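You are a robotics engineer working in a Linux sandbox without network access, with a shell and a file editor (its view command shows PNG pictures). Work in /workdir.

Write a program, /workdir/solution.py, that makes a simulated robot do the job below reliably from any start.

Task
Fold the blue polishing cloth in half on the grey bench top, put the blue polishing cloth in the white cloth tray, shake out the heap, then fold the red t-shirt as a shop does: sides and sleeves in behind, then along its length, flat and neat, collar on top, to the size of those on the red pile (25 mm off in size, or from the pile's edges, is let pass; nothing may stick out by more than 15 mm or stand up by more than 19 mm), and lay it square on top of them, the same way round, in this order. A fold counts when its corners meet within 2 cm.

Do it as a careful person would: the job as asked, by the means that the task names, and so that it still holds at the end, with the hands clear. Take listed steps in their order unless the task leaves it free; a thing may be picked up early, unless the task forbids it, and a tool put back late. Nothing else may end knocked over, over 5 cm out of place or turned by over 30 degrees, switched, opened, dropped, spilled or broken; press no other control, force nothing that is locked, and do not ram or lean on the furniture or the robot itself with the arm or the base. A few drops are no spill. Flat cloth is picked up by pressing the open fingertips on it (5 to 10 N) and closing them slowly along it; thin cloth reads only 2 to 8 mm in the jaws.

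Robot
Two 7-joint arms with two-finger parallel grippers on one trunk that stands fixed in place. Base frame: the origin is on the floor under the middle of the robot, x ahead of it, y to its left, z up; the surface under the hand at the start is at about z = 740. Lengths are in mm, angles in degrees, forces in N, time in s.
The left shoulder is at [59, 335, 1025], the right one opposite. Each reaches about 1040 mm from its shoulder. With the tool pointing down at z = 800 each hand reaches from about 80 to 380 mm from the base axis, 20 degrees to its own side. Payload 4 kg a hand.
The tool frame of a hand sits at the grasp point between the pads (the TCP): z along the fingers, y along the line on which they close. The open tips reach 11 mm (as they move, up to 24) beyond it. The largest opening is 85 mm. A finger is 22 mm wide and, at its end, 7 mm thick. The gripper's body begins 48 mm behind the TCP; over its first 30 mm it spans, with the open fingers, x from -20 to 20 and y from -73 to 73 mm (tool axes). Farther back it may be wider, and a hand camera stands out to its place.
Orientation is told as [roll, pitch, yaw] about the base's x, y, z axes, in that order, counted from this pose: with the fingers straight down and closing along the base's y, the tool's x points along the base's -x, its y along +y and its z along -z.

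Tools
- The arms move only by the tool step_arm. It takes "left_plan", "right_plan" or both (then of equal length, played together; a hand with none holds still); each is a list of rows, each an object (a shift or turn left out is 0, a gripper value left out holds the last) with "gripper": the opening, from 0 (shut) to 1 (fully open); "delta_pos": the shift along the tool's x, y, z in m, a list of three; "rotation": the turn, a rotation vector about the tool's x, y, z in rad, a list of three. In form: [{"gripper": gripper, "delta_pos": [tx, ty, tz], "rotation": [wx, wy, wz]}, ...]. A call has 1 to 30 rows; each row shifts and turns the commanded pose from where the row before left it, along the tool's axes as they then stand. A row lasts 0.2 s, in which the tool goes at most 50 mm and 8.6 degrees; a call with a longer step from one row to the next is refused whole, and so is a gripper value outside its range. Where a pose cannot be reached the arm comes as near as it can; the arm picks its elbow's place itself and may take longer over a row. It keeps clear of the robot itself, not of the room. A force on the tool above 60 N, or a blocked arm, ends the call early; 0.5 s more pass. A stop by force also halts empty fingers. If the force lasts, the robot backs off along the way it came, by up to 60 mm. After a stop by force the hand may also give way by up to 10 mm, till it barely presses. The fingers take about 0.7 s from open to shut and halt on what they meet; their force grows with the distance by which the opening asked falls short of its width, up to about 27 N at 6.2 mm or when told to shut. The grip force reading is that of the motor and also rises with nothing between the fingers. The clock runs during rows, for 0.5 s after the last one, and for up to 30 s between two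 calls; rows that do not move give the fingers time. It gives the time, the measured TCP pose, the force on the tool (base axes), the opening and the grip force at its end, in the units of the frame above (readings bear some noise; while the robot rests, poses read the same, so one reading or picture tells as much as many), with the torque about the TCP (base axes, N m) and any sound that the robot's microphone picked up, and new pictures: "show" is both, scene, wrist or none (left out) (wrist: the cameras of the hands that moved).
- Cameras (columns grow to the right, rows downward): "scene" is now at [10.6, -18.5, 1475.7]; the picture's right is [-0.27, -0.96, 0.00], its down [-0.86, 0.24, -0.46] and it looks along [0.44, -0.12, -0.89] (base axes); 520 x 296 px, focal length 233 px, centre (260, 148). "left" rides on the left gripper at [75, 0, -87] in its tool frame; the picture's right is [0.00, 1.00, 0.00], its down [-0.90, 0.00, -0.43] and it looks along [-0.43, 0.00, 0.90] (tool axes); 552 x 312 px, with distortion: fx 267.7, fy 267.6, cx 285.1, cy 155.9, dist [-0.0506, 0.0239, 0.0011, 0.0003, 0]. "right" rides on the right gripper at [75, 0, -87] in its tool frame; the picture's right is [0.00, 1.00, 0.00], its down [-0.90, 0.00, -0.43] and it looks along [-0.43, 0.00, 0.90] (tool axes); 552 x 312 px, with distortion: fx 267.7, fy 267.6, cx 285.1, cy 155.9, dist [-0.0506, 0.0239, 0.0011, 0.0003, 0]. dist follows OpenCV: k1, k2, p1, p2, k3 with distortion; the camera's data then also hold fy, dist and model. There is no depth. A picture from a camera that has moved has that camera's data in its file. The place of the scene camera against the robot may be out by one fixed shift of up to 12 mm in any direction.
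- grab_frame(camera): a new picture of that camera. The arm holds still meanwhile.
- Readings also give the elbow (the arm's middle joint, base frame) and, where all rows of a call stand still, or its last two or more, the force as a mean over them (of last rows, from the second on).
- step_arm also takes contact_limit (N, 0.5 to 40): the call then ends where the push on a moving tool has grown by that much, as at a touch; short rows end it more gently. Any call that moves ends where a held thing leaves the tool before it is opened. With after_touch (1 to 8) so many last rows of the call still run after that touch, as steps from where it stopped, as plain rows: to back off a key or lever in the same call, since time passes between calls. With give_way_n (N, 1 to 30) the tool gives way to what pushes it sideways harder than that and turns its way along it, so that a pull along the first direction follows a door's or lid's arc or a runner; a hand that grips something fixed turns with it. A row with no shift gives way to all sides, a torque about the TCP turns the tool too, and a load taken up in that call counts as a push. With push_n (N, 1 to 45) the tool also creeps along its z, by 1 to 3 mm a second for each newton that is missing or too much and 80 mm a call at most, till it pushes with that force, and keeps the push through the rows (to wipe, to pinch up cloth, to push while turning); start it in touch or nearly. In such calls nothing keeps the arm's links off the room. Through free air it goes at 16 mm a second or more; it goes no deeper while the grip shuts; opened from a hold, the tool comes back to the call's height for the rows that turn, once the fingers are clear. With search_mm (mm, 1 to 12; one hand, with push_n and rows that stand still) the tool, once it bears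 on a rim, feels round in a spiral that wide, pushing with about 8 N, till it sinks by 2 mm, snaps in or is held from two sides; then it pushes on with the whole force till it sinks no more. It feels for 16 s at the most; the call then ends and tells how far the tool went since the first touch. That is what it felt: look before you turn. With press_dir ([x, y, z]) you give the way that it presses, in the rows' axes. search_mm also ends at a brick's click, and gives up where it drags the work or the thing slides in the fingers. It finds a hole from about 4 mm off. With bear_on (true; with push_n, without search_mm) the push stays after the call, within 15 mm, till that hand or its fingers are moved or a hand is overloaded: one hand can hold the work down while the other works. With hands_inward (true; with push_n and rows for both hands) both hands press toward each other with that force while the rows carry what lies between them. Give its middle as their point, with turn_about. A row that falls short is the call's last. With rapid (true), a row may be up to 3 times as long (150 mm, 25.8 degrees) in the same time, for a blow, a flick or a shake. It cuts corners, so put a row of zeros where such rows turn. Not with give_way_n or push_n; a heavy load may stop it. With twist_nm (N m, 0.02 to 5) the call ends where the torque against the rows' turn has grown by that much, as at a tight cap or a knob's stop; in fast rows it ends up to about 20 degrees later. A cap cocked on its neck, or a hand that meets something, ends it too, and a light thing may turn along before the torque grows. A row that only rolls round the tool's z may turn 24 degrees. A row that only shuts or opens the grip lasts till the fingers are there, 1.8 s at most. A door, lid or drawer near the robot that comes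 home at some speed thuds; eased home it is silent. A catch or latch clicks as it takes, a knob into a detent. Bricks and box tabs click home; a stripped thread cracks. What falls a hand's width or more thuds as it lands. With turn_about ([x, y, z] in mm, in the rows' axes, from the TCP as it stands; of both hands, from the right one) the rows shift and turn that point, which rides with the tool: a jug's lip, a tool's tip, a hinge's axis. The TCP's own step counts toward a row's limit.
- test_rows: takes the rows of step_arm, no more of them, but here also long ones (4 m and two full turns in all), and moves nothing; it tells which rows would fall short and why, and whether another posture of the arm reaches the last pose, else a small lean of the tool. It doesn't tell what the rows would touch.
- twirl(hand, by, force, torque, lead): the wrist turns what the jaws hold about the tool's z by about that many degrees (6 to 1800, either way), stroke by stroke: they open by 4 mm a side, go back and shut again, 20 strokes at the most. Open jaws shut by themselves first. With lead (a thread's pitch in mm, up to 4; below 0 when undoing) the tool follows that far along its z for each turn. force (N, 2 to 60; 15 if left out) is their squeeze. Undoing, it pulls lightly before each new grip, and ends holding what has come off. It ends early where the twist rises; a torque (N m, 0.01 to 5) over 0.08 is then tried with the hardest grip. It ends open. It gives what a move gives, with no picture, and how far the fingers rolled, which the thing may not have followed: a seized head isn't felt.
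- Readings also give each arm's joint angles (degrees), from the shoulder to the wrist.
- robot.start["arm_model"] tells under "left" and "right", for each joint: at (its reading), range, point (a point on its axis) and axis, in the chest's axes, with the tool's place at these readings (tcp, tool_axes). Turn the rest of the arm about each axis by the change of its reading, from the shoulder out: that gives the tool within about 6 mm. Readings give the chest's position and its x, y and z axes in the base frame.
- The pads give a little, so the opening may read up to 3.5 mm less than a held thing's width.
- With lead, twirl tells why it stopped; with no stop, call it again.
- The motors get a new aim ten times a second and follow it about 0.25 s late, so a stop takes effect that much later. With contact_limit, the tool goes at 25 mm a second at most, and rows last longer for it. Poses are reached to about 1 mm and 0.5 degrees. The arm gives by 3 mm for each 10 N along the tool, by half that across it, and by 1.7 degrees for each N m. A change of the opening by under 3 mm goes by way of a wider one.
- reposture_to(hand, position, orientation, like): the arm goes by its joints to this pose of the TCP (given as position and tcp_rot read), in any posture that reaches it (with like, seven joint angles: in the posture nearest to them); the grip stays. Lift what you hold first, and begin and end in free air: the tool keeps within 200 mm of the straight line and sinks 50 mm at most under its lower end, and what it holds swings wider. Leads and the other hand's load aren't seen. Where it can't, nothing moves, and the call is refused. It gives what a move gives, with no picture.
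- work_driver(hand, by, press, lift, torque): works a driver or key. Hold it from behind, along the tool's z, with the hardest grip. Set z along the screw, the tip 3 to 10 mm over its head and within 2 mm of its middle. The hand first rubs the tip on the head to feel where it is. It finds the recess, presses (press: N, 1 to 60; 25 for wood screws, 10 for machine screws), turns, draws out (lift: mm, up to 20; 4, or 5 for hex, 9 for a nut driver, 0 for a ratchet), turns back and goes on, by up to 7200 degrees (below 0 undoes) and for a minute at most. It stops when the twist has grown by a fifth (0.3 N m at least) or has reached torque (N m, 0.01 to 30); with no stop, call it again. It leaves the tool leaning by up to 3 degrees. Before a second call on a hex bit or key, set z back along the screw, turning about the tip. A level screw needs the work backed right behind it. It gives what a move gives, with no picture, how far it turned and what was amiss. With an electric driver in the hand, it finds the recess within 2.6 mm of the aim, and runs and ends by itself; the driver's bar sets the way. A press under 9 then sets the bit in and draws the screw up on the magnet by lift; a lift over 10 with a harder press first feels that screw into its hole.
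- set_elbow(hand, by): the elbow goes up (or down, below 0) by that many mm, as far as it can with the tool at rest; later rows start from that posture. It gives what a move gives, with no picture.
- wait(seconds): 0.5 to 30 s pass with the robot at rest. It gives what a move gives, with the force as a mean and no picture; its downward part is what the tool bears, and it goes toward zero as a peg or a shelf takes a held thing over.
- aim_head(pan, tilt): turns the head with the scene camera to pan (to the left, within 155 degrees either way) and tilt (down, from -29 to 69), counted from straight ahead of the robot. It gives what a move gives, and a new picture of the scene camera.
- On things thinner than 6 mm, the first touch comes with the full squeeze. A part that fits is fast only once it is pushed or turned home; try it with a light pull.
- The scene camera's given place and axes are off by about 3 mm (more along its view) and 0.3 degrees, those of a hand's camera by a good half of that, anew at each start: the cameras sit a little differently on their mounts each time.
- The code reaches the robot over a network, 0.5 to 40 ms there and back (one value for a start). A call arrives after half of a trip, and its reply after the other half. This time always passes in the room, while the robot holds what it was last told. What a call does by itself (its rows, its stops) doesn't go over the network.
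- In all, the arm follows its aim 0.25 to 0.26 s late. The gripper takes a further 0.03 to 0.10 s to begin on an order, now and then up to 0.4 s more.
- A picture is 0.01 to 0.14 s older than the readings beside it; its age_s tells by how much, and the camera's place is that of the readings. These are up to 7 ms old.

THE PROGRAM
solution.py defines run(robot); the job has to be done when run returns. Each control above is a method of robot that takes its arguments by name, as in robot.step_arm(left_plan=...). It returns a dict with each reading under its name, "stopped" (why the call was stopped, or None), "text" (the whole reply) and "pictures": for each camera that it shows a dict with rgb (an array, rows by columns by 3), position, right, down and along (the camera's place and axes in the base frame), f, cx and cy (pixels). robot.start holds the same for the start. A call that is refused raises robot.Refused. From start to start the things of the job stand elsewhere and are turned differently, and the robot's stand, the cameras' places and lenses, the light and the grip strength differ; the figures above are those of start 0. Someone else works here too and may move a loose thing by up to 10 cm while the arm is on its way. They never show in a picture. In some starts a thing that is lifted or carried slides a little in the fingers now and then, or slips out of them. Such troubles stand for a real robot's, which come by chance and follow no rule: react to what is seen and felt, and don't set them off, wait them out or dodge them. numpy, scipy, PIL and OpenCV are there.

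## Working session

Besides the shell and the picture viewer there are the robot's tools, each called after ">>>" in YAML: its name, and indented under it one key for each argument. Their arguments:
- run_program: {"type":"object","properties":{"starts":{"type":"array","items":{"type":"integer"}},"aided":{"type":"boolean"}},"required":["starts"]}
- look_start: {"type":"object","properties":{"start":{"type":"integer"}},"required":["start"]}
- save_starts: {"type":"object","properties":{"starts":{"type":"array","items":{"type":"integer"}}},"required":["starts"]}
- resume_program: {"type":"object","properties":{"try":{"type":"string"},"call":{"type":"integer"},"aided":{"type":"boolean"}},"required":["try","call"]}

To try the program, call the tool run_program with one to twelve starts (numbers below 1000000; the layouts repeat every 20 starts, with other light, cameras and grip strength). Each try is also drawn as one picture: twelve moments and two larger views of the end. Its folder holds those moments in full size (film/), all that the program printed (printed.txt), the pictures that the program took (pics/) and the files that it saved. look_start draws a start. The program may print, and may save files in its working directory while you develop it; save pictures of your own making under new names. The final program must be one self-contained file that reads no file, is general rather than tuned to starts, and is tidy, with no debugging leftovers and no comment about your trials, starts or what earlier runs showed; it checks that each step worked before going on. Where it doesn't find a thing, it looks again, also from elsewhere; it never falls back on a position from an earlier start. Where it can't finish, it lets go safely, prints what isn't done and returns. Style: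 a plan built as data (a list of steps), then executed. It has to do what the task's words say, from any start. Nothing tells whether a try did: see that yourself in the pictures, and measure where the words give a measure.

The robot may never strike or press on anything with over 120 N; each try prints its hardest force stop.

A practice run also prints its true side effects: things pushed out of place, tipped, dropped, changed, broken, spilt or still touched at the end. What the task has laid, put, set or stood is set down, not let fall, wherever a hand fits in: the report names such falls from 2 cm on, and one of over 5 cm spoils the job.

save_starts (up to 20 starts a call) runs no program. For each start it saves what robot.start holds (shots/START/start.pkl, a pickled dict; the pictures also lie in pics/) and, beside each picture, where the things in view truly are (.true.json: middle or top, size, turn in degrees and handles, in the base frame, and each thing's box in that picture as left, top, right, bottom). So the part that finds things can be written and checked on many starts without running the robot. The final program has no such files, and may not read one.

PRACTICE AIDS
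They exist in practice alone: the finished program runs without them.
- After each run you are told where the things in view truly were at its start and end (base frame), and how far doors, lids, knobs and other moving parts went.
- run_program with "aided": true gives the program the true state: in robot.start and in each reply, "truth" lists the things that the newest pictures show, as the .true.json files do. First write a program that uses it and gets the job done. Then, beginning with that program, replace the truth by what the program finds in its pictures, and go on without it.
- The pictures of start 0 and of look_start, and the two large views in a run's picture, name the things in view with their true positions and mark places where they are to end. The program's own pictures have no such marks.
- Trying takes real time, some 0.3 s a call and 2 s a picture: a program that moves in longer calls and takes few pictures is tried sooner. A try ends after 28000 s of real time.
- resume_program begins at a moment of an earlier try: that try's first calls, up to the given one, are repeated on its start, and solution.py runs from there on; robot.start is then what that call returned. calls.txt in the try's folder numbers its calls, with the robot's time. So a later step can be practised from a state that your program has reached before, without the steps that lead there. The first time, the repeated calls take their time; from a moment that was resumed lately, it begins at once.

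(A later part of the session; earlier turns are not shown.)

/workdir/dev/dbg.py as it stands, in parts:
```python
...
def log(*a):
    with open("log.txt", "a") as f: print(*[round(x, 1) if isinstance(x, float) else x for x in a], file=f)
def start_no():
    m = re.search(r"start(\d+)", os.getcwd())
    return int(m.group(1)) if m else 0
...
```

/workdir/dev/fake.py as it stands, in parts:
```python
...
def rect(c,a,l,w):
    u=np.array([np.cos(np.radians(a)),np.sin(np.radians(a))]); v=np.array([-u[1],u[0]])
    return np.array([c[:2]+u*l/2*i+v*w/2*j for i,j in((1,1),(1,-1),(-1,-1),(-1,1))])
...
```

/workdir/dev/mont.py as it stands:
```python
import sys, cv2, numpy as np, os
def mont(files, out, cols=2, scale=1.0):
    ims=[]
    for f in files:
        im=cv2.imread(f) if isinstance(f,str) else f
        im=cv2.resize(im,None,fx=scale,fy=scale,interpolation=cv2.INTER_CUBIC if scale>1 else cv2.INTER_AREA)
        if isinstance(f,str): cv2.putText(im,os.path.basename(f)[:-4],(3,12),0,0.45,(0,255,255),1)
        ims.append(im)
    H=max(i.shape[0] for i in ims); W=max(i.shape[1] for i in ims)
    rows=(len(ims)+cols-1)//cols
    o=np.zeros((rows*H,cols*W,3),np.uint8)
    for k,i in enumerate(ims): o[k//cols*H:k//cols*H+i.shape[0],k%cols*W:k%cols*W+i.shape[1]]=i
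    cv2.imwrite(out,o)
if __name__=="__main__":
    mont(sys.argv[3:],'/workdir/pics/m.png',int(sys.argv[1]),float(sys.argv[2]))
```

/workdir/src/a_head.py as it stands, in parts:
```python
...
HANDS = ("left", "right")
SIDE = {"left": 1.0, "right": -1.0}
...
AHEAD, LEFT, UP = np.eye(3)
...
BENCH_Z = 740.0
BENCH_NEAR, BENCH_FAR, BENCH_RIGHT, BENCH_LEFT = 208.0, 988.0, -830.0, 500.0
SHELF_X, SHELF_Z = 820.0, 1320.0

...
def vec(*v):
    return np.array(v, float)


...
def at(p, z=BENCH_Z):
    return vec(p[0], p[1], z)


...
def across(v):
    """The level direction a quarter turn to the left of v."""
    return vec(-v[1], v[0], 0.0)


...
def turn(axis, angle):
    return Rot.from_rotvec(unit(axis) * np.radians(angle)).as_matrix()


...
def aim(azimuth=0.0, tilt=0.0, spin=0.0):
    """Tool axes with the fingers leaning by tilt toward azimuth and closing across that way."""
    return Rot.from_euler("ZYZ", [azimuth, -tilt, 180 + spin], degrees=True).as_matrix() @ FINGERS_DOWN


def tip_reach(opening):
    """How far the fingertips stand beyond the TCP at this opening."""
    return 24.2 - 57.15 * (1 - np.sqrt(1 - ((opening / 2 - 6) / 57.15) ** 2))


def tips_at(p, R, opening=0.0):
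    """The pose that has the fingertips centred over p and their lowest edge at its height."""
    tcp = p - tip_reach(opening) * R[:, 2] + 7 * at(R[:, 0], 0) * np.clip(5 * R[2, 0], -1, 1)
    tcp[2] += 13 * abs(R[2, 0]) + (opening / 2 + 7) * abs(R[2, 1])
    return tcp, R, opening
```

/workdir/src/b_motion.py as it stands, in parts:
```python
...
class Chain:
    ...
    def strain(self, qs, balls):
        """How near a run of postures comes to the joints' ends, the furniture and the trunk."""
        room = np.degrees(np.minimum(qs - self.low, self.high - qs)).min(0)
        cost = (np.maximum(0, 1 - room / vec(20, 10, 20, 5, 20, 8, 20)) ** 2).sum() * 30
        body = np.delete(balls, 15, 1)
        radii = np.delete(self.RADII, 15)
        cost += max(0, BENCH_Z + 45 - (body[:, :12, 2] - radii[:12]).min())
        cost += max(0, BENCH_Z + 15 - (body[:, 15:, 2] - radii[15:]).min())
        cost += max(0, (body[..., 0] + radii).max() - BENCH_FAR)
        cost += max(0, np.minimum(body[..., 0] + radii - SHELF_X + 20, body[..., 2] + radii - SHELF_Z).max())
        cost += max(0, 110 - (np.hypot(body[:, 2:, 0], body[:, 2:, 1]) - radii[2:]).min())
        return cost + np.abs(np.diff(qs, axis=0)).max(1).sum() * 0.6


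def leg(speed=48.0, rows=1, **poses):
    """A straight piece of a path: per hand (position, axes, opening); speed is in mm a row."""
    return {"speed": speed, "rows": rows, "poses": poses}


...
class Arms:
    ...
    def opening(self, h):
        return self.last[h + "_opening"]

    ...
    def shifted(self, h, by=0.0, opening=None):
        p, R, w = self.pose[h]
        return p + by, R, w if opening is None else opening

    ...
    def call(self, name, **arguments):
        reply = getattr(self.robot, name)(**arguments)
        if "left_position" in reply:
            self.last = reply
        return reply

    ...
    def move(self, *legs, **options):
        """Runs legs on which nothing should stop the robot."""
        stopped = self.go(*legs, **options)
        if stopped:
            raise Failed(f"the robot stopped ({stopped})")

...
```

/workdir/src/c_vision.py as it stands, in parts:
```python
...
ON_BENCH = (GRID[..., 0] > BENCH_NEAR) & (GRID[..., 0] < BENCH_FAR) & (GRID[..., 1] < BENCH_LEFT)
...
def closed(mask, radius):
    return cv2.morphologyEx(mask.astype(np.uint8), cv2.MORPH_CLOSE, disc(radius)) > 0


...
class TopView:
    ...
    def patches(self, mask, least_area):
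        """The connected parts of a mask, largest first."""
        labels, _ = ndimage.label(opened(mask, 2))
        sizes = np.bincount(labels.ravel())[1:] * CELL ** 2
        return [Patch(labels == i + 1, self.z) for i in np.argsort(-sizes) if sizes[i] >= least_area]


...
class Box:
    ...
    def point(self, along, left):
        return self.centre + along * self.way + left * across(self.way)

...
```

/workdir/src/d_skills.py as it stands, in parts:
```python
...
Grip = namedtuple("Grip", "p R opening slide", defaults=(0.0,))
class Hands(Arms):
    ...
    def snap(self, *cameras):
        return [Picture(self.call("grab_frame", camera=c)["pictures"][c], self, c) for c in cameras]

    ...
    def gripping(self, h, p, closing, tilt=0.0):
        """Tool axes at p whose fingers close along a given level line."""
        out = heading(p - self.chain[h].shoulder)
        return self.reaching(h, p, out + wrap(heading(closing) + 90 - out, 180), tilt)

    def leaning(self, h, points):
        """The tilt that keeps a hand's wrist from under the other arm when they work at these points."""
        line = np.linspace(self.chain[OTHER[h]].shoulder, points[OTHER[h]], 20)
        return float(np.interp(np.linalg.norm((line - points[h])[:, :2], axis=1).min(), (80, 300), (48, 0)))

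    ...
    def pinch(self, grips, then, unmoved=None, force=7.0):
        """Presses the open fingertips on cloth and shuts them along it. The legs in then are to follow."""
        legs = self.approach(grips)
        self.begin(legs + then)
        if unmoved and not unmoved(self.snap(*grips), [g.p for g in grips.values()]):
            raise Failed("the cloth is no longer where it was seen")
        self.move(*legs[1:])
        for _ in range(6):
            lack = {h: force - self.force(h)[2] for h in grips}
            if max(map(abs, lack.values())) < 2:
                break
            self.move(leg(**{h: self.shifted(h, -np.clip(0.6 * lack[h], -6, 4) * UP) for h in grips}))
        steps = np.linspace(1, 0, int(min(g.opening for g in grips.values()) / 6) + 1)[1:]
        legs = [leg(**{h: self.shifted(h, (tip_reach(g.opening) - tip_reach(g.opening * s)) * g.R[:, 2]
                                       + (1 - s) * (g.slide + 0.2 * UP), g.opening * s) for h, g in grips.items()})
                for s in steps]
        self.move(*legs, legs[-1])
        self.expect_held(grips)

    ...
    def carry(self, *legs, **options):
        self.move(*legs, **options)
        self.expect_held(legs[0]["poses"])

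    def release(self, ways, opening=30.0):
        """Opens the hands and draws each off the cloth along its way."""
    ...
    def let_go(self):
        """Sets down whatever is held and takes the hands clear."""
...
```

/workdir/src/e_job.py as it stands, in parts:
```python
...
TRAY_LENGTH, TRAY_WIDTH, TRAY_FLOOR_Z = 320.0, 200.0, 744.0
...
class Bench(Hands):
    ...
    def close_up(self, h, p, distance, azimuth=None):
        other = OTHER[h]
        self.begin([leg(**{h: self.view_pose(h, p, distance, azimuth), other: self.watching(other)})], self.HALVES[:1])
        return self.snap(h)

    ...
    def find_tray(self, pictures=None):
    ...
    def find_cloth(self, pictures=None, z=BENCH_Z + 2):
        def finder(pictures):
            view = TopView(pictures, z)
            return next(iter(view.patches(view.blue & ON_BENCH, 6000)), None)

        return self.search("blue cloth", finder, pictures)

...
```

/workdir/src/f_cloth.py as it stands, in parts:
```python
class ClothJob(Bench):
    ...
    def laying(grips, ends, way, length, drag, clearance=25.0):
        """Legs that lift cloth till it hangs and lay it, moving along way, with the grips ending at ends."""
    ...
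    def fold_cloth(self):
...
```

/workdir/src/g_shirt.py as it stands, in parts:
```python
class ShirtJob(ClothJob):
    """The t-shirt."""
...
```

```bash
cd /workdir && cat src/e_job.py src/f_cloth.py src/g_shirt.py
```

```text
# ---------------------------------------------------------------- the job

TRAY_LENGTH, TRAY_WIDTH, TRAY_FLOOR_Z = 320.0, 200.0, 744.0
PILE_Z = 784.0
WORK_Y = 75.0


def still_there(patch, colour, tolerance=6.0):
    """A check on fresh pictures that the outline of a patch has not moved."""
    def check(pictures, points):
        view = TopView(pictures, patch.centre[2])
        near = view.seen & np.any([np.linalg.norm((GRID - p)[..., :2], axis=-1) < 110 for p in points], 0)
        return not opened(near & (getattr(view, colour) ^ patch.solid), tolerance).any()
    return check


class Bench(Hands):
    """Finds the things on the bench."""

    def __init__(self, robot):
        super().__init__(robot)
        self.pile = None
        self.tray = None
        self.tray_home = None

    def watching(self, h):
        return self.view_pose(h, vec(570, WORK_Y + 215 * SIDE[h], BENCH_Z), 590, -70 * SIDE[h], 22)

    def overview(self):
        return self.look(**{h: self.watching(h) for h in HANDS}) + self.snap("scene")

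    def close_up(self, h, p, distance, azimuth=None):
        other = OTHER[h]
        self.begin([leg(**{h: self.view_pose(h, p, distance, azimuth), other: self.watching(other)})], self.HALVES[:1])
        return self.snap(h)

    def search(self, what, finder, pictures=None):
        """What finder makes of the pictures; if nothing, it looks again from other places."""
        looks = [self.overview,
                 lambda: self.close_up("right", vec(600, -520, BENCH_Z), 620, 0) + self.snap("left", "scene"),
                 lambda: self.close_up("left", vec(620, 200, BENCH_Z), 620, 0) + self.snap("right", "scene")]
        for look in ([lambda: pictures] if pictures else []) + looks:
            found = finder(look())
            if found is not None:
                return found
        raise Failed(f"the {what} is not to be seen")

    def find_pile(self):
        def finder(pictures):
            view = TopView(pictures, PILE_Z)
            patches = [p for p in view.patches(closed(view.red, 8), 45000) if p.area < 130000]
            if self.pile:
                patches = [p for p in patches if norm(p.centre - self.pile.centre) < 160]
            return (max(patches, key=lambda p: (view.light[p.mask] > 1.1).sum()), view) if patches else None

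        centre = self.pile.centre if self.pile else self.search("pile", finder)[0].centre
        patch, view = self.search("pile", finder, self.close_up("right", centre + 15 * AHEAD, 540, 0))
        printed = GRID[patch.mask & (view.light > 1.1)]
        self.pile = patch.box(flat(patch.centre - printed.mean(0)) if len(printed) else AHEAD)

    def find_tray(self, pictures=None):
        def finder(pictures):
            view = TopView(pictures, TRAY_FLOOR_Z)
            found = []
            for level in np.arange(1.1, 1.6, 0.05):
                for patch in view.patches(closed(view.light > level, 4) & ON_BENCH, 9000)[:3]:
                    hull = np.zeros(patch.mask.shape, np.uint8)
                    cv2.fillConvexPoly(hull, cv2.convexHull(cv2.findNonZero(patch.mask.astype(np.uint8))), 1)
                    whole = Patch(hull > 0, TRAY_FLOOR_Z)
                    box = whole.box(LEFT)
                    if box.length < box.width:
                        box = Box(box.centre, across(box.way), box.width, box.length)
                    found.append((abs(box.length - TRAY_LENGTH + 16) + abs(box.width - TRAY_WIDTH + 16)
                                  + 4 * np.abs(box.outside(whole.edge)).mean(), box))
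            error, box = min(found, key=lambda f: f[0], default=(np.inf, None))
            return box if error < 55 else None

        self.tray = self.search("tray", finder, pictures)
        return self.tray

    def find_cloth(self, pictures=None, z=BENCH_Z + 2):
        def finder(pictures):
            view = TopView(pictures, z)
            return next(iter(view.patches(view.blue & ON_BENCH, 6000)), None)

        return self.search("blue cloth", finder, pictures)

    def find_shirt(self, pictures=None, z=BENCH_Z + 4):
        def finder(pictures):
            self.view = TopView(pictures, z)
            shadow = self.pile.changed(20, -40, 0, 90, 130)
            return next(iter(self.view.patches(self.view.red & (shadow.outside(GRID) > 0), 12000)), None)

        return self.search("red t-shirt", finder, pictures)


class ClothJob(Bench):
    """The polishing cloth and its tray."""

    @staticmethod
    def laying(grips, ends, way, length, drag, clearance=25.0):
        """Legs that lift cloth till it hangs and lay it, moving along way, with the grips ending at ends."""
        top = max(p[2] for p, _ in ends.values()) + length + clearance
        start = {h: (p - (length + drag) * way, blend(grips[h].R, R, 0.7)) for h, (p, R) in ends.items()}
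        return [leg(30, **{h: tips_at(at(g.p + g.slide, top), g.R) for h, g in grips.items()}),
                leg(30, **{h: tips_at(at(p, top), R) for h, (p, R) in start.items()}),
                leg(10, 3, **{h: tips_at(p + (length + 4) * UP, R) for h, (p, R) in start.items()}),
                leg(20, **{h: tips_at(p + 4 * UP, R) for h, (p, R) in ends.items()})]

    def fold_cloth(self):
        cloth = self.find_cloth()
        cloth = self.find_cloth(self.close_up("left", cloth.centre, 420, 0))
        box = cloth.box()
        corners = [cloth.farthest_along(a * box.way + b * across(box.way)) for b in (1, -1) for a in (1, -1)]
        middles = {"left": (corners[0] + corners[1]) / 2, "right": (corners[2] + corners[3]) / 2}
        line = flat(middles["left"] - middles["right"])
        points = {h: at(p) - 20 * SIDE[h] * line for h, p in middles.items()}
        grips = {h: Grip(p, self.reaching(h, p, heading(line)), V["w1"]) for h, p in points.items()}
        half = norm(points["left"] - points["right"]) / 2
        rim = max(self.tray.point(a * TRAY_LENGTH / 2, b * TRAY_WIDTH / 2)[0] for a in (1, -1) for b in (1, -1))
        middle = vec(max(600, rim + 65), 130, BENCH_Z)
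        ends = {h: (middle + SIDE[h] * half * LEFT, turn(LEFT, -V["roll"]) @ aim(90, 15 - 15 * SIDE[h])) for h in HANDS}
        legs = self.laying(grips, ends, -AHEAD, box.length / 2 - V["w1"] / 2, 30)
        self.pinch(grips, legs, still_there(cloth, "blue"), V["force"])
        self.carry(legs[0])
        self.snap("left")
        self.carry(*legs[1:])
        self.snap("left")
        self.release({h: -AHEAD for h in HANDS}, 20)
        self.cloth = self.find_cloth(self.close_up("left", middle + 60 * AHEAD, 300, 0))

    def stow_cloth(self):
        cloth = self.cloth
        box = cloth.box()
        tray = self.find_tray(self.close_up("left", self.tray.centre, 420, 0))
        way = -across(tray.way)
        w = V["w2"]
        points = {h: at(box.point(V["end"] * (box.length / 2 - V["depth"]), SIDE[h] * (box.width / 2 - V["inset"]))) for h in HANDS}
        grips = {h: Grip(p, self.gripping(h, p, across(box.way)), w, -SIDE[h] * w / 2 * across(box.way)) for h, p in points.items()}
        half = box.width / 2 - V["inset"] - w / 2
        places = {h: tray.point(SIDE[h] * half, box.length / 2 - V["depth"]) for h in HANDS}
        ends = {h: (p, self.reaching(h, p, heading(way), 25)) for h, p in places.items()}
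        legs = self.laying(grips, ends, -way, box.length - V["depth"], 8, 45)
        self.pinch(grips, legs, still_there(cloth, "blue"), 8)
        self.carry(legs[0])
        self.snap("left")
        self.carry(*legs[1:])
        self.snap("left")
        self.release({h: 0 * way for h in HANDS}, w)
        self.cloth = self.find_cloth(self.close_up("left", tray.centre, 360, 0), TRAY_FLOOR_Z + 3)

    def slide_tray(self, places, tilt):
        """Takes the tray by the rim at its right end and slides it through these places."""
        def holding(box, opening=0.0, height=0.0):
            return tips_at(at(box.point(3 - TRAY_LENGTH / 2, 0), TRAY_FLOOR_Z + 5 + height), aim(heading(box.way) - 90, tilt), opening)

        tray = self.tray
        legs = [leg(right=holding(tray, 30, 130), left=self.watching("left")), leg(30, right=holding(tray, 30, 25)),
                leg(12, right=holding(tray, 30))]
        slide = [leg(35, right=holding(box)) for box in places]
        self.begin(legs + slide)
        self.move(*legs[1:], leg(rows=3, right=holding(tray)))
        self.expect_held(["right"])
        self.carry(*slide)
        self.release({"right": 0 * UP}, 26)
        self.find_tray(self.close_up("right", places[-1].centre, 400))

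    def park_tray(self):
        self.tray_home = self.find_tray(self.close_up("right", self.tray.centre, 400))
        def place(x, y):
            return Box(vec(x, y, TRAY_FLOOR_Z), LEFT, TRAY_LENGTH, TRAY_WIDTH)
        self.slide_tray([place(730, 190)], 14)
        self.slide_tray([place(800, 140), place(875, -100), place(875, -570)], 40)


class ShirtJob(ClothJob):
    """The t-shirt."""

    def shake(self, hands, times):
        """Flicks the hands up and down from the wrist."""
        down, up = {h: self.pose[h] for h in hands}, {}
        for h, (p, R, opening) in down.items():
            raised = turn(across(R[:, 2]), -21) @ R
            up[h] = (p + Chain.TOOL * (raised - R)[:, 2], raised, opening)
        self.carry(*[leg(60, **up), leg(60, **down), leg(**down)] * times, rapid=True)

    def draw_out(self, shirt, tip):
        """Hangs the shirt from a tip, shakes it and lays it out lengthwise. Returns where that tip ends."""
        p = at(shirt.inside(tip, 18))
        R = self.reaching("left", p)
        top, end = vec(650, 420, BENCH_Z + 830), vec(540, -280, BENCH_Z + 10)
        legs = [leg(left=tips_at(p + 200 * UP, R)),
                leg(left=self.holding("left", at((p + top) / 2, BENCH_Z + 620), 60)),
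                leg(left=self.holding("left", top, 80, -15)),
                leg(left=self.holding("left", top - 75 * UP, 70, -20)),
                leg(left=self.holding("left", end + 45 * UP, 25)),
                leg(left=self.holding("left", end, 25))]
        self.pinch({"left": Grip(p, R, 50)}, legs)
        self.carry(*legs[:3])
        self.shake(["left"], 2)
        self.carry(leg(rows=4, **legs[3]["poses"]), *legs[4:])
        self.release({"left": -LEFT}, 50)
        return end

    def throw(self, points, span, drop, middle_y, near_x):
        """Hangs the shirt from two points, draws them apart, and swings it out to lay it toward the robot."""
        grips = {h: Grip(at(p), self.reaching(h, at(p), None, self.leaning(h, points)), 44) for h, p in points.items()}
        middle, half = at(points["left"] + points["right"], 2 * BENCH_Z) / 2, at(points["left"] - points["right"], 0) / 2
        angle, slack = wrap(heading(half) - 90), min(norm(half), span / 2 - 60)
        top = vec(520, middle_y, BENCH_Z + drop + 35)

        def both(centre, offset, tilt, speed=48.0):
            return leg(speed, **{h: self.holding(h, centre + SIDE[h] * offset, tilt) for h in HANDS})

        def laying(width):
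            swing = [(590, 0), (660, 0), (725, -12), (760, -65), (760, -135)]
            run = min(drop - 90, 760 - near_x)
            return ([both(vec(x, middle_y, top[2] + dz), width * LEFT, 62, 150) for x, dz in swing],
                    [both(vec(760 - run / 2, middle_y, top[2] - 135 - run / 2), width * LEFT, 45),
                     both(vec(760 - run, middle_y, BENCH_Z + 8), width * LEFT, 30)])

        lift = [both(middle + (top - middle) * s, toward(90 + angle * (1 - s)) * (norm(half) + (slack - norm(half)) * s), 25 + 37 * s)
                for s in (0.25, 0.5, 0.75, 1.0)]
        apart = both(top, (span / 2 + 40) * LEFT, 62, 5)
        self.pinch(grips, lift + [apart] + sum(laying(span / 2), []))
        self.carry(*lift)
        self.go(apart, contact_limit=V["pull"])
        self.expect_held(HANDS)
        width = norm(self.tips("left") - self.tips("right")) / 2 - 3
        log("width", 2 * width)
        self.shake(HANDS, 1)
        self.carry({**both(top, width * LEFT, 62), "rows": 8})
        self.snap("scene")
        swing, lay = laying(width)
        self.carry(*swing, rapid=True)
        self.snap("scene")
        self.carry(*lay)
        ends = {h: self.tips(h) for h in HANDS}
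        self.release({h: 0.5 * SIDE[h] * LEFT - 0.5 * AHEAD for h in HANDS}, 44)
        return ends

    def shake_out(self):
        shirt = self.find_shirt()
        end = shirt.centre
        for i in range(4):
            end = self.draw_out(shirt, shirt.farthest_from(end))
            shirt = self.find_shirt()
            length = norm(shirt.farthest_from(end) - end)
            log("RESULT length", i, length)
            if i and length > 690:
                break
        tips = {"left": shirt.farthest_from(end)}
        tips["right"] = shirt.farthest_from(tips["left"])
        ends = self.throw({h: shirt.inside(p, 16) for h, p in tips.items()}, 720, 470, WORK_Y, 330)
        shirt = self.find_shirt()
        apex = shirt.farthest_along(AHEAD)
        log("RESULT apex", apex - (ends["left"] + ends["right"]) / 2)
        hem = "left" if apex[1] > WORK_Y else "right"
        tips = {hem: shirt.farthest_along(SIDE[hem] * LEFT - 0.4 * AHEAD), OTHER[hem]: apex}
        ends = self.throw({h: shirt.inside(p, 16) for h, p in tips.items()}, 560, 630, WORK_Y, 300)
        shirt = self.find_shirt()
        tips = {OTHER[hem]: shirt.farthest_along(SIDE[hem] * LEFT - AHEAD), hem: shirt.farthest_along(SIDE[hem] * LEFT + 0.7 * AHEAD)}
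        ends = self.throw({h: shirt.inside(p, 18) for h, p in tips.items()}, 450, 640, 20, 300)
        shirt = self.find_shirt()
```

```bash
cd /workdir && cat dev/dbg.py dev/e5.py dev/dry.sh dev/fake.py dev/tv.py dev/t5.py dev/dv.py
```

```text
# ================================================================ development aids
import os, re, time, pickle, traceback
np.set_printoptions(precision=0, suppress=True, linewidth=200)
_T0 = time.time()
TRUTH = {}
_N = [0]
def log(*a):
    with open("log.txt", "a") as f: print(*[round(x, 1) if isinstance(x, float) else x for x in a], file=f)
def start_no():
    m = re.search(r"start(\d+)", os.getcwd())
    return int(m.group(1)) if m else 0
def _s(x): return str(np.round(np.array(x)).astype(int).tolist()).replace(" ", "")
def _note(r):
    for t in r.get("truth") or []:
        key = t["name"]
        if "top" in t or key == "folded red t-shirt" and t["centre"][2] < 768: continue
        old, TRUTH[key] = TRUTH.get(key), t
        k = "own_corners" if "own_corners" in t else "centre"
        if old is None or np.abs(np.array(old[k]) - t[k]).max() > 2.5:
            C = np.array(t[k])
            if "blue" in key: log("   T blue gap", _s(C[0] - C[3]), _s(C[1] - C[2]), "c", _s(t["centre"]), "top", t["top_z"])
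            elif key == "red t-shirt": log("   T shirt", _s(C), "neck", _s(t["neck"]), "top", t["top_z"], "open", t["lies_open"])
            elif any(w in key for w in ("tray", "shirt")): log("   T", key, _s(C), t.get("yaw"), t.get("size"))
_call = Arms.call
def _logged(self, name, **kw):
    who = [f.name for f in traceback.extract_stack()[:-1] if f.name not in ("go", "move", "run", "<module>", "<lambda>", "look") and f.name[0] != "_"][-2:]
    try:
        r = _call(self, name, **kw)
    except Exception as e:
        log("REFUSED", name, who, e)
        raise
    _N[0] += 1
    if name != "grab_frame":
        hands = [h for h in HANDS if h + "_plan" in kw or kw.get("hand") == h]
        n = max([len(kw.get(h + "_plan", [])) for h in HANDS])
        extra = [l for l in r["text"].split("\n") if not l.startswith(("left_", "right_", "t:", "chest", "head", "pictures", "stops so far")) and "allow a turn" not in l]
        log(f"[{_N[0]} {time.time()-_T0:.0f}s t={r.get('t')}] {'/'.join(who)} {name if name != 'step_arm' else n}",
            *[f"| {h[0]} {_s(r[h+'_position'])} F{[round(v,1) for v in self.force(h).tolist()]} o{r[h+'_opening']} j{_s(r[h+'_joint angles'])}".replace(", ", ",") for h in hands],
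            *["\n    ! " + l.replace("hand out of reach, approached as far as the arm can", "short").replace("(1 is at the shoulder)", "") for l in extra])
    _note(r)
    return r
Arms.call = _logged
_init = Arms.__init__
def _init2(self, robot):
    if "arm_model" not in robot.start:
        robot.start["arm_model"] = pickle.load(open("/workdir/shots/0/start.pkl", "rb"))["arm_model"]
    _note(robot.start)
    _init(self, robot)
Arms.__init__ = _init2
_begin0 = Arms.begin
def _begin(self, *a, **k):
    c = _begin0(self, *a, **k)
    if c > 25: log("   plan cost", round(c, 1))
    return c
Arms.begin = _begin
_search0 = Bench.search
def _search(self, what, finder, pictures=None):
    def _finder(pictures):
        z = {"pile": PILE_Z}.get(what, 744)
        name = f"v{_N[0]:03d}_{what.split()[-1].split('-')[-1]}"
        cv2.imwrite(name + ".jpg", np.clip(TopView(pictures, z).colour * 140, 0, 255).astype(np.uint8)[::-1, ::-1, ::-1], [cv2.IMWRITE_JPEG_QUALITY, 97])
        found = finder(pictures)
        b = found if isinstance(found, Box) else None if found is None else (found[0] if isinstance(found, tuple) else found).box()
        log("   see", name, *([_s(b.centre), round(heading(b.way), 1), round(b.length), round(b.width)] if b else ["NOTHING"]))
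        return found
    return _search0(self, what, _finder, pictures)
Bench.search = _search

_v = start_no() % 20
V = dict(w1=[24, 36, 30][_v % 3], force=[7, 10][_v // 3 % 2], roll=[45, 20][_v // 6 % 2],
         w2=[30, 40][_v // 6 % 2], end=[-1, -1, -1, 1][_v % 4], depth=[8, 16, 8, 16][_v % 4], inset=[24, 24, 8, 24][_v % 4], pull=[2.0, 3.0][_v % 2])

def run(robot):
    j = ShirtJob(robot)
    log(V)
    j.call("aim_head", pan=-5, tilt=50)
    for step in (j.find_pile, j.find_tray, j.fold_cloth, j.stow_cloth, j.park_tray, j.shake_out):
        for attempt in range(2):
            log("STEP", step.__name__)
            try:
                step()
                break
            except Failed as e:
                log("RESULT FAILED", step.__name__, e)
                j.let_go()
                if time.time() - _T0 > 1200: return
#!/bin/bash
# usage: dry.sh exp starts...
cd /workdir; e=$1; shift
cat src/*.py dev/dbg.py dev/$e.py > solution.py
for n in "$@"; do python dev/fake.py $n 2>&1 | tail -8; echo "== $n: $(grep '^\[' /tmp/fake_start$n/log.txt | tail -1 | cut -c1-22) repost $(grep -c reposture /tmp/fake_start$n/log.txt)"; grep -B1 -E '! |FAILED|plan cost|NOTHING' /tmp/fake_start$n/log.txt | grep -v '^--' | sed 's/ F\[[^]]*\]//g' | cut -c1-190 | head -${LINES_MAX:-14}; done
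"""Kinematic stand-in for the robot with flat drawn pictures, for dry runs."""
import pickle, json, numpy as np, cv2, traceback
from scipy.spatial.transform import Rotation as Rot
T=np.array([(-235,0),(235,0),(235,420),(280,400),(340,550),(235,620),(80,660),(0,640),(-80,660),(-235,620),(-340,550),(-280,400),(-235,420)],float)
def rect(c,a,l,w):
    u=np.array([np.cos(np.radians(a)),np.sin(np.radians(a))]); v=np.array([-u[1],u[0]])
    return np.array([c[:2]+u*l/2*i+v*w/2*j for i,j in((1,1),(1,-1),(-1,-1),(-1,1))])
def place(P,a,b,A,B,side):
    u=(b-a)/np.linalg.norm(b-a); U=(B-A)/np.linalg.norm(B-A)
    v=np.array([-u[1],u[0]]); v*=np.sign((T.mean(0)-a)@v); W=np.array([-U[1],U[0]]); W*=np.sign(W@side)
    return (A+B)/2+np.outer((P-(a+b)/2)@u,U)+np.outer((P-(a+b)/2)@v,W)
PR=rect(np.array([0,400.]),0,130,90)
class Fake:
    class Refused(Exception): pass
    def __init__(self, S, n=0):
        self.S=S; self.n=n
        self.start=pickle.load(open(f'/workdir/shots/{n}/start.pkl','rb'))
        self.c={h:S.Chain(self.start,h) for h in S.HANDS}
        self.q={h:self.c[h].q0.copy() for h in S.HANDS}
        self.cmd={h:self.c[h].forward(self.q[h])[:2] for h in S.HANDS}
        self.o={h:85.0 for h in S.HANDS}; self.t=0; self.pics=self.start['pictures']
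        tr=[t for t in json.load(open(f'/workdir/shots/{n}/pics/000_scene.true.json'))['things'] if 'tray' in t['name'] and 'centre' in t][0]
        pc,pa=[((480,-560),0),((510,-605),-19),((450,-525),19),((520,-600),15)][n%4]; pc=np.array(pc,float)
        self.P=dict(tray=rect(np.array(tr['centre']),tr['yaw'],304,184),pile=rect(pc,pa,330,280),pp=rect(pc-90*S.toward(pa)[:2],pa,80,120),
            blue=np.array([(594,419),(589,169),(842,162),(846,412)],float),shirt=np.array([(370,-60),(600,-120),(500,-250),(380,-280)],float))
        self.throws=0
    def released(self,hands):
        S=self.S; names=[f.name for f in traceback.extract_stack()]
        tip={h:(self.cmd[h][0]+24*self.cmd[h][1][:,2])[:2] for h in S.HANDS}; L,R=tip['left'],tip['right']; X=np.array([1.,0])
        a=S.heading(L-R)-90
        if 'let_go' in names: return
        if 'fold_cloth' in names or 'stow_cloth' in names: self.P['blue']=rect((L+R)/2+52*S.toward(a)[:2],a,125,250)
        elif 'slide_tray' in names:
            y=self.cmd['right'][1][:2,1]; y=y*np.sign(y[1]); self.P['tray']=rect(R+157*y,S.heading(y),304,184)
            self.P['blue']=rect(R+157*y,S.heading(y),250,125)
        elif 'draw_out' in names: self.P['shirt']=L+np.array([(0,-15),(110,400),(0,740),(-110,400)]); self.throws=0; self.P.pop('print',0)
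        elif 'throw' in names:
            self.throws+=1; s=1 if self.n%2 else -1
            if self.throws==1: self.P['shirt']=np.array([L,R,(L+R)/2+(440,80*s)])
            else:
                args=(T[1],T[4],*((L,R) if s>0 else (R,L)),X) if self.throws==2 else (T[0],T[1],L,R,X)
                self.P['shirt']=place(T,*args); self.P['print']=place(PR,*args)
        elif hasattr(S,'fake_released'): S.fake_released(self,names,L,R)
    def reply(self,text=''):
        r=dict(self.start); r['text']=text or 't:'; r['t']=round(self.t,1); r['pictures']={}
        for h in self.S.HANDS:
            p,R,_,_=self.c[h].forward(self.q[h])
            r[h+'_position']=p.round(1).tolist(); r[h+'_tcp_rot']=Rot.from_matrix(R@self.S.FINGERS_DOWN).as_euler('xyz',degrees=True).tolist()
            r[h+'_joint angles']=np.degrees(self.q[h]).tolist(); r[h+'_opening']=round(max(3.0,self.o[h]),1)
            d=self.S.tips_at(self.S.at(p),R,self.o[h])[0][2]-p[2]
            r[h+'_wrist_force']=[0,0,max(0,(d+3)*1.4)]
        return r
    def step_arm(self,left_plan=None,right_plan=None,rapid=False,**k):
        text=[]; plans={h:p for h,p in (('left',left_plan),('right',right_plan)) if p}
        n=max(map(len,plans.values())); worst={h:0 for h in plans}; gap=1e9; fast=0
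        for i in range(n):
            opening=[h for h in plans if self.o[h]==0 and plans[h][i]['gripper']>0]
            if opening: self.released(opening)
            for h,plan in plans.items():
                row=plan[i]; p,R=self.cmd[h]
                assert np.linalg.norm(row['delta_pos'])<=0.05*(3 if rapid else 1)+1e-9 and np.degrees(np.linalg.norm(row['rotation']))<=8.6*(3 if rapid else 1)
                self.cmd[h]=(p+R@np.array(row['delta_pos'])*1000,R@Rot.from_rotvec(row['rotation']).as_matrix())
                q=self.q[h]; self.q[h],m=self.c[h].follow(self.q[h],*self.cmd[h],10); worst[h]=max(worst[h],m); self.o[h]=row['gripper']*85
                fast=max(fast,np.degrees(np.abs(q-self.q[h]).max()))
            a,b=(self.c[h].spheres(self.q[h]) for h in self.S.HANDS); Rr=self.S.Chain.RADII
            gap=min(gap,(np.linalg.norm(a[:,None]-b,axis=-1)-Rr[:,None]-Rr).min())
        text=[f'MISS {h} {m:.0f}' for h,m in worst.items() if m>3]+([f'GAP {gap:.0f}'] if gap<25 else [])+([f'FAST {fast:.0f}'] if fast>13 else [])
        self.t+=n*.2+.5
        return self.reply('\n'.join(text))
    def reposture_to(self,hand,position,orientation,like):
        self.t+=np.abs(np.degrees(self.q[hand])-like).max()/20
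        self.q[hand]=np.radians(like); self.cmd[hand]=self.c[hand].forward(self.q[hand])[:2]
        return self.reply()
    def aim_head(self,**k): return self.reply()
    def grab_frame(self,camera):
        d=dict(self.pics[camera]); d['dist']=None
        if camera!='scene':
            p,R=self.c[camera].forward(self.q[camera])[:2]
            d.update(position=p+R@[75,0,-87],right=R@[0,1,0],down=R@[-.9026,0,-.4305],along=R@[-.4305,0,.9026])
        tex=np.full((1200,1800,3),130,np.uint8)
        for k,c in dict(tray=(220,220,220),pile=(120,45,42),pp=(220,210,190),blue=(70,120,160),shirt=(120,45,42),print=(220,210,190)).items():
            if k in self.P: cv2.fillPoly(tex,[np.round(self.P[k][:,::-1]+(1000,0)).astype(np.int32)],c)
        K=np.array([[d['f'],0,d['cx']],[0,d['f'],d['cy']],[0,0,1]]); A=np.array([d['right'],d['down'],d['along']])
        H=K@A@np.c_[[0,1,0],[1,0,0],np.array([0,-1000,743])-d['position']]
        d['rgb']=cv2.warpPerspective(tex,H,d['rgb'].shape[1::-1],borderValue=(130,130,130))
        return {'pictures':{camera:d},'text':'','stopped':None}
    def wait(self,seconds): self.t+=seconds; return self.reply()
if __name__=='__main__':
    import sys,os,importlib.util,shutil
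    n=int(sys.argv[1]); d=f'/tmp/fake_start{n}'; shutil.rmtree(d,ignore_errors=True); os.makedirs(d); os.chdir(d)
    sp=importlib.util.spec_from_file_location('S','/workdir/solution.py'); S=importlib.util.module_from_spec(sp); sp.loader.exec_module(S)
    S.run(Fake(S,n%20))
"""top views with the true corners: tv.py scale cols run:start:view ..."""
import sys,re,cv2,glob,numpy as np
from mont import mont
def truth(d,v):
    last=None
    for l in open(d+'/log.txt'):
        if ' T shirt' in l: last=l
        if 'see '+v in l: break
    if not last: return []
    m=re.match(r'.*shirt (\S+) neck (\S+)',last); return eval(m[1])+[eval(m[2])]
def px(p): return (538-p[1])/2,(1026-p[0])/2
if __name__=='__main__':
    s=float(sys.argv[1]); ims=[]
    for a in sys.argv[3:]:
        run,n,v=a.split(':'); d=glob.glob(f'/workdir/runs/{run}_start{n}')[0]
        f=sorted(glob.glob(d+'/v*_shirt.jpg'))[int(v)] if v[0]!='v' else glob.glob(f'{d}/{v}_*.jpg')[0]; v=f.split('/')[-1][:-4]
        im=cv2.resize(cv2.imread(f)[:int(__import__("os").environ.get("H",430)),:460],None,fx=s,fy=s,interpolation=cv2.INTER_CUBIC if s>1 else cv2.INTER_AREA)
        for p,t in zip(truth(d,v),'hHSsN'):
            q=tuple(int(x*s) for x in px(p)); cv2.circle(im,q,2,(0,255,0),-1); cv2.putText(im,t,(q[0]+3,q[1]),0,0.4,(0,255,0),1)
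        cv2.putText(im,n+' '+v[:4],(3,im.shape[0]-4),0,0.4,(0,255,255),1); ims.append(im[int(s*int(__import__("os").environ.get("H0",0))):])
    mont(ims,'/workdir/pics/m.png',int(sys.argv[2]))
from dv import *
from tv import truth
def view_of(f,z=744):
    v=TopView([],z); c=cv2.imread(f)[::-1,::-1,::-1]/140.; r,g,b=np.moveaxis(c,-1,0); v.colour=c
    v.red=(r - g - np.maximum(0, g - b)) / (r + g + 0.1) > 0.15; v.blue=(b - r) / (b + r + 0.1) > 0.17; v.light=c.min(-1); v.seen=np.ones_like(v.red); return v
if __name__=='__main__':
  for f in sorted(glob.glob('/workdir/runs/007_start*/v*_shirt.jpg')):
    v=view_of(f); p=v.patches(v.red&(GRID[...,1]>-350),12000)[0]
    e,b=find_neck(p); N=truth(os.path.dirname(f),os.path.basename(f)[:-4])[4]
    if e<5.2 or p.area>140000: print(f[18:-10],round(p.area/1000),round(e,1),b.local(np.array(N)))
import json, glob, sys, pickle, os
sys.path.insert(0,'/workdir/dev')
for _f in sorted(glob.glob('/workdir/src/*.py')): exec(compile(open(_f).read(),_f,'exec'))
np.set_printoptions(precision=1, suppress=True, linewidth=200)
from mont import mont
def show(ims,cols=2,scale=1): mont([i[...,::-1] if not isinstance(i,str) else i for i in ims],'/workdir/pics/m.png',cols,scale)
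class R0:
    def __init__(s,n): s.start=pickle.load(open(f'/workdir/shots/{n}/start.pkl','rb'))
def img(c): return np.ascontiguousarray(np.clip(c*128,0,255).astype(np.uint8)[::-1,::-1])
```

```bash
cd /workdir && sed -i "s/if ' T shirt' in l/if ' T shirt [' in l/" dev/tv.py && cd dev && time python t5.py; grep -h 'see v.*_pile' /workdir/runs/007_start*/log.txt | head -30; grep -h 'T folded\|T shirt board' /workdir/runs/007_start[0-3]/log.txt; cat /workdir/shots/0/pics/000_scene.true.json | head -120
```

```text
start1/v122 216 6.5 [ -39.1 -154.8]
start1/v142 231 8.1 [-21.2   1. ]
start10/v119 180 6.2 [-24.9  25.9]
start11/v134 214 5.0 [-15.3   5.9]
start3/v115 222 3.1 [-18.7   7.8]
start3/v138 254 2.9 [-17.9   4.4]
start4/v128 220 4.0 [-20.1  -0.2]
start4/v150 260 2.7 [-18.2   2.7]
start5/v121 228 3.1 [-19.7   1. ]
start5/v143 243 6.9 [-539.3  146.7]
start5/v164 251 5.0 [-40.3  -0.3]
start7/v128 214 4.7 [-33.4 143.3]
start8/v122 118 2.6 [-18.7   1.1]
start9/v161 227 2.5 [-22.8   1. ]
start9/v180 263 2.2 [-22.4   1.7]
   see v005_pile [440,-564,784] -13.2 336 287
   see v007_pile [441,-568,784] -11.6 340 274
   see v007_pile [494,-525,784] 10.9 352 289
   see v009_pile [487,-525,784] 11.9 338 273
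   see v005_pile [440,-584,784] -13.7 317 284
   see v007_pile [434,-590,784] -12.7 340 274
   see v007_pile [474,-575,784] 40.0 222 355
   see v009_pile [441,-611,784] 3.4 341 276
   see v007_pile [503,-525,784] -12.0 347 274
   see v009_pile [514,-534,784] -11.7 339 273
   see v007_pile [453,-588,784] -6.5 337 296
   see v009_pile [456,-587,784] -5.4 338 273
   see v007_pile [494,-592,784] 8.2 343 280
   see v009_pile [500,-600,784] 9.9 339 274
   see v007_pile [477,-574,784] 17.0 346 288
   see v009_pile [491,-575,784] 18.4 341 275
   see v007_pile [473,-599,784] 6.4 323 282
   see v009_pile [460,-609,784] 7.7 339 274
   see v005_pile [467,-535,784] -23.0 335 279
   see v007_pile [474,-542,784] -21.6 342 275
   see v007_pile [439,-567,784] 0.5 264 273
   see v009_pile [405,-578,784] -0.6 341 275
   see v005_pile [477,-546,784] -14.1 331 279
   see v007_pile [483,-555,784] -12.5 342 276
   T folded red t-shirt [447,-571,777] -101.0 [286.0, 372.0, 20.0]
   T folded red t-shirt [495,-524,777] -77.0 [286.0, 372.0, 20.0]
   T shirt board [493,-522,744] -79.0 [290.0, 360.0, 8.0]
   T folded red t-shirt [521,-539,777] -101.0 [286.0, 372.0, 20.0]
   T shirt board [520,-537,744] -102.0 [290.0, 360.0, 8.0]
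   T folded red t-shirt [465,-589,777] -95.0 [286.0, 372.0, 20.0]
   T shirt board [463,-586,744] -96.0 [290.0, 360.0, 8.0]
{"time_s": 0.0, "things": [{"name": "blue polishing cloth", "centre": [722.0, 288.0, 741.0], "corners": [[589.0, 169.0, 741.0], [842.0, 162.0, 741.0], [846.0, 412.0, 741.0], [594.0, 419.0, 742.0]], "top_z": 743.0, "own_corners": [[594.0, 419.0, 742.0], [589.0, 169.0, 741.0], [842.0, 162.0, 741.0], [846.0, 412.0, 741.0]], "lies_open": 1.0, "box": [104, 70, 173, 131]}, {"name": "grey bench top", "top": [598.0, -165.0, 740.0], "size": [1330.0, 780.0], "yaw": -90.0}, {"name": "white cloth tray", "top": [427.0, 221.0, 744.0], "size": [310.0, 190.0], "yaw": -101.0}, {"name": "red t-shirt", "centre": [462.0, -133.0, 784.0], "corners": [[396.0, -278.0, 747.0], [570.0, -204.0, 750.0], [525.0, -57.0, 801.0], [372.0, -62.0, 743.0]], "top_z": 884.0, "own_corners": [[368.0, -140.0, 743.0], [472.0, -114.0, 742.0], [381.0, -258.0, 752.0], [393.0, -73.0, 741.0]], "lies_open": 0.12, "neck": [571.0, -164.0, 744.0], "box": [231, 88, 302, 152]}, {"name": "white cloth tray", "centre": [427.0, 221.0, 752.0], "size": [320.0, 200.0, 25.0], "yaw": -101.0, "tilt": 0, "foot_top_z": [740.0, 765.0], "box": [105, 127, 209, 189]}]}
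real	0m9.112s
user	0m8.678s
sys	0m0.340s
```

View /workdir/start0/pics/000_scene.png

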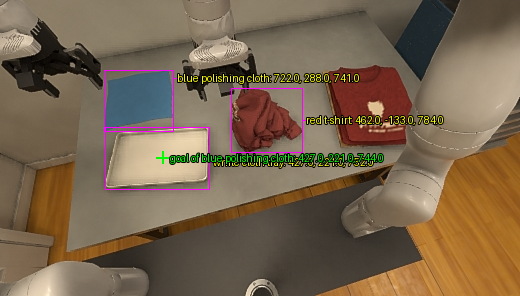

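```bash
cd /workdir/dev && H=430 python tv.py 0.8 4 007:3:v115 007:3:v138 007:4:v128 007:4:v150 007:5:v121 007:5:v164 007:9:v161 007:9:v180 007:1:v122 007:7:v128 007:11:v134 007:10:v119
```

```text
(no output)
```

View /workdir/pics/m.png

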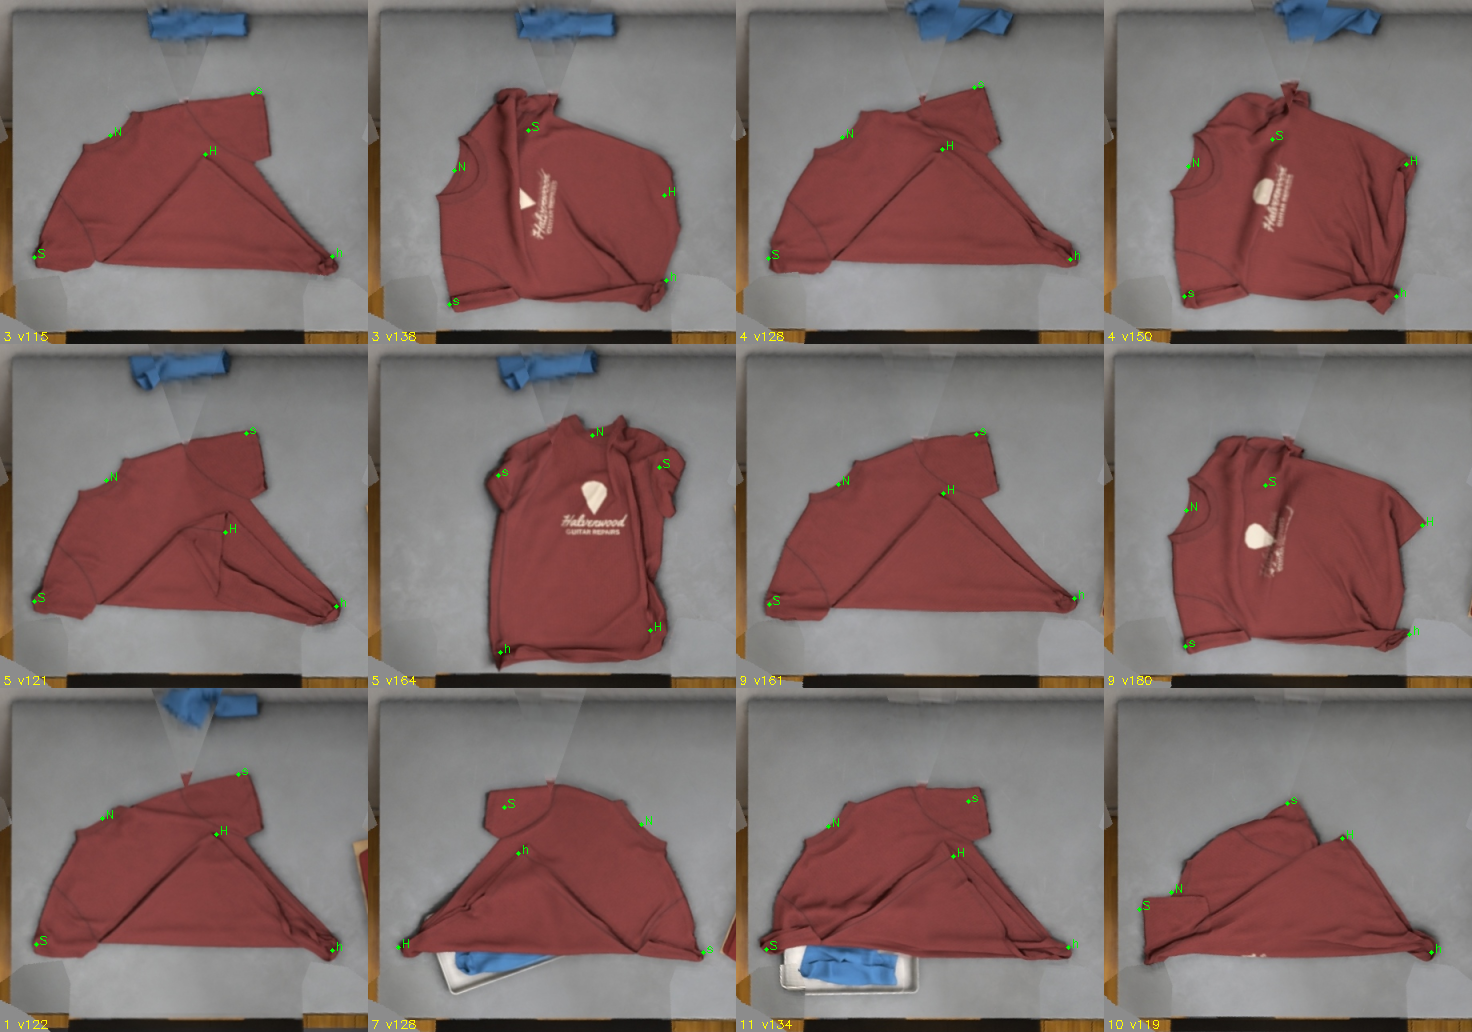

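```bash
cd /workdir && which gcc cc g++ clang; python - <<'E'
import re
def sub(f,a,b,n=1):
    s=open(f).read(); assert a in s,(f,a); open(f,'w').write(s.replace(a,b,n))
sub('src/a_head.py','SHELF_X, SHELF_Z = 820.0, 1320.0','SHELF_X, SHELF_LEFT, SHELF_Z = 775.0, 230.0, 1305.0')
sub('src/b_motion.py','''        cost += max(0, np.minimum(body[..., 0] + radii - SHELF_X + 20, body[..., 2] + radii - SHELF_Z).max())
''','''        into_shelf = ((balls - vec(SHELF_X, SHELF_LEFT, SHELF_Z)) * vec(1, -1, 1)).min(-1) + self.RADII
        cost += 2 * max(0, into_shelf.max() + 15)
''')
sub('src/d_skills.py','''        legs = [leg(**{h: self.shifted(h, (tip_reach(g.opening) - tip_reach(g.opening * s)) * g.R[:, 2]
                                       + (1 - s) * (g.slide + 0.2 * UP), g.opening * s) for h, g in grips.items()})
                for s in steps]
        self.move(*legs, legs[-1])
''','''        self.move(*(leg(**{h: self.shifted(h, tips_at(g.p + (1 - s) * (g.slide + 0.2 * UP), g.R, g.opening * s)[0]
                                           - legs[-1]["poses"][h][0], g.opening * s) for h, g in grips.items()})
                    for s in steps))
''')
sub('src/d_skills.py','''    def leaning(self''','''    def edge_grip(self, h, edge, inward, depth, opening, roll=0.0, tilt=0.0):
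        """One finger stays depth inside an edge of the cloth while the other sweeps the edge up to it."""
        R = turn(across(inward), -roll) @ self.gripping(h, at(edge), inward, tilt)
        sweep = opening / 2 * np.cos(np.radians(roll)) * inward
        return Grip(at(edge) + depth * inward - sweep, R, opening, sweep)

    def leaning(self''')
sub('src/e_job.py','tolerance=6.0','tolerance=9.0')
sub('src/e_job.py','WORK_Y + 215 * SIDE[h]','WORK_Y + 175 * SIDE[h]')
sub('src/e_job.py','''            for level in np.arange(1.1, 1.6, 0.05):
                for patch in view.patches(closed(view.light > level, 4) & ON_BENCH, 9000)[:3]:''','''            for level, load in itertools.product(np.arange(1.1, 1.6, 0.07), (False, view.blue)):
                for patch in view.patches(closed((view.light > level) | load, 6) & ON_BENCH, 9000)[:3]:''')
E
cat > dev/e6.py <<'E'

_v = start_no() % 20
V = dict(w1=36, force=8, roll=25)
GR = [(22, 40, 0, 7), (30, 48, 0, 7), (30, 48, 4, 7), (38, 56, 2, 7), (28, 50, 20, 4), (24, 50, 45, 4), (30, 48, 10, 3), (22, 60, 55, 3)]

def regrip(self, depth, w, roll, force):
    cloth = self.cloth
    box = cloth.box()
    half = box.width / 2 - 28
    grips = {h: self.edge_grip(h, box.point(-box.length / 2, SIDE[h] * half), box.way, depth, w, roll) for h in HANDS}
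    grips = {h: g._replace(R=g.R @ (self.HALVES[1] if g.R[:, 1] @ aim(90)[:, 1] < 0 else np.eye(3))) for h, g in grips.items()}
    rim = max(self.tray.point(a * TRAY_LENGTH / 2, b * TRAY_WIDTH / 2)[0] for a in (1, -1) for b in (1, -1))
    middle = vec(max(620, rim + 110), 60, BENCH_Z)
    ends = {h: (middle + SIDE[h] * half * LEFT, turn(LEFT, -max(30, roll)) @ aim(90, 10 - 10 * SIDE[h])) for h in HANDS}
    legs = self.laying(grips, ends, -AHEAD, box.length - depth + 10, 15)
    self.pinch(grips, legs, None, force)
    self.carry(legs[0])
    log("RESULT held", self.opening("left"), self.opening("right"))
    self.snap("left")
    self.carry(*legs[1:])
    self.release({h: -0.5 * AHEAD for h in HANDS}, 24)

def run(robot):
    j = ShirtJob(robot)
    j.call("aim_head", pan=-5, tilt=50)
    j.find_tray(); j.fold_cloth()
    for i in range(4):
        g = GR[(_v + 3 * i) % 8]
        log("RESULT variant", g)
        try:
            regrip(j, *g)
        except Failed as e:
            log("RESULT FAILED", e)
            j.let_go()
        j.cloth = j.find_cloth(j.close_up("left", vec(700, 70, BENCH_Z), 330, 0))

def fake_released(F, names, L, R):
    import fake
    F.P['blue'] = fake.rect((L + R) / 2 + (45, 0), 0, 125, 250)
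E
sed -i 's/middle = vec(max(600, rim + 65), 130, BENCH_Z)/middle = vec(max(620, rim + 110), 60, BENCH_Z)/; s/aim(90, 15 - 15 \* SIDE\[h\])/aim(90, 10 - 10 * SIDE[h])/' src/f_cloth.py
dev/dry.sh e6 0 1 2 3 4 5 6 7
```

```text
== 0: [62 6s t=94.0] close_u repost 0
== 1: [71 6s t=139.4] close_ repost 5
[60 5s t=114.9] pinch/begin 11 | l [601,161,904] o85.0 j[34,41,28,78,-19,62,-93] 
    ! GAP 11
== 2: [70 6s t=130.1] close_ repost 4
== 3: [65 6s t=115.1] close_ repost 2
== 4: [70 6s t=143.2] close_ repost 5
[50 5s t=98.8] pinch/begin 11 | l [601,161,904] o85.0 j[30,40,23,78,-15,61,-96] 
    ! GAP 11
== 5: [75 6s t=154.6] close_ repost 7
[65 5s t=130.8] pinch/begin 11 | l [592,161,908] o85.0 j[39,37,32,87,-21,52,-92] 
    ! GAP 22
== 6: [68 6s t=126.7] close_ repost 4
== 7: [65 6s t=114.0] close_ repost 2which: no gcc in (/usr/local/sbin:/usr/local/bin:/usr/sbin:/usr/bin:/sbin:/bin)
which: no cc in (/usr/local/sbin:/usr/local/bin:/usr/sbin:/usr/bin:/sbin:/bin)
which: no g++ in (/usr/local/sbin:/usr/local/bin:/usr/sbin:/usr/bin:/sbin:/bin)
which: no clang in (/usr/local/sbin:/usr/local/bin:/usr/sbin:/usr/bin:/sbin:/bin)
```

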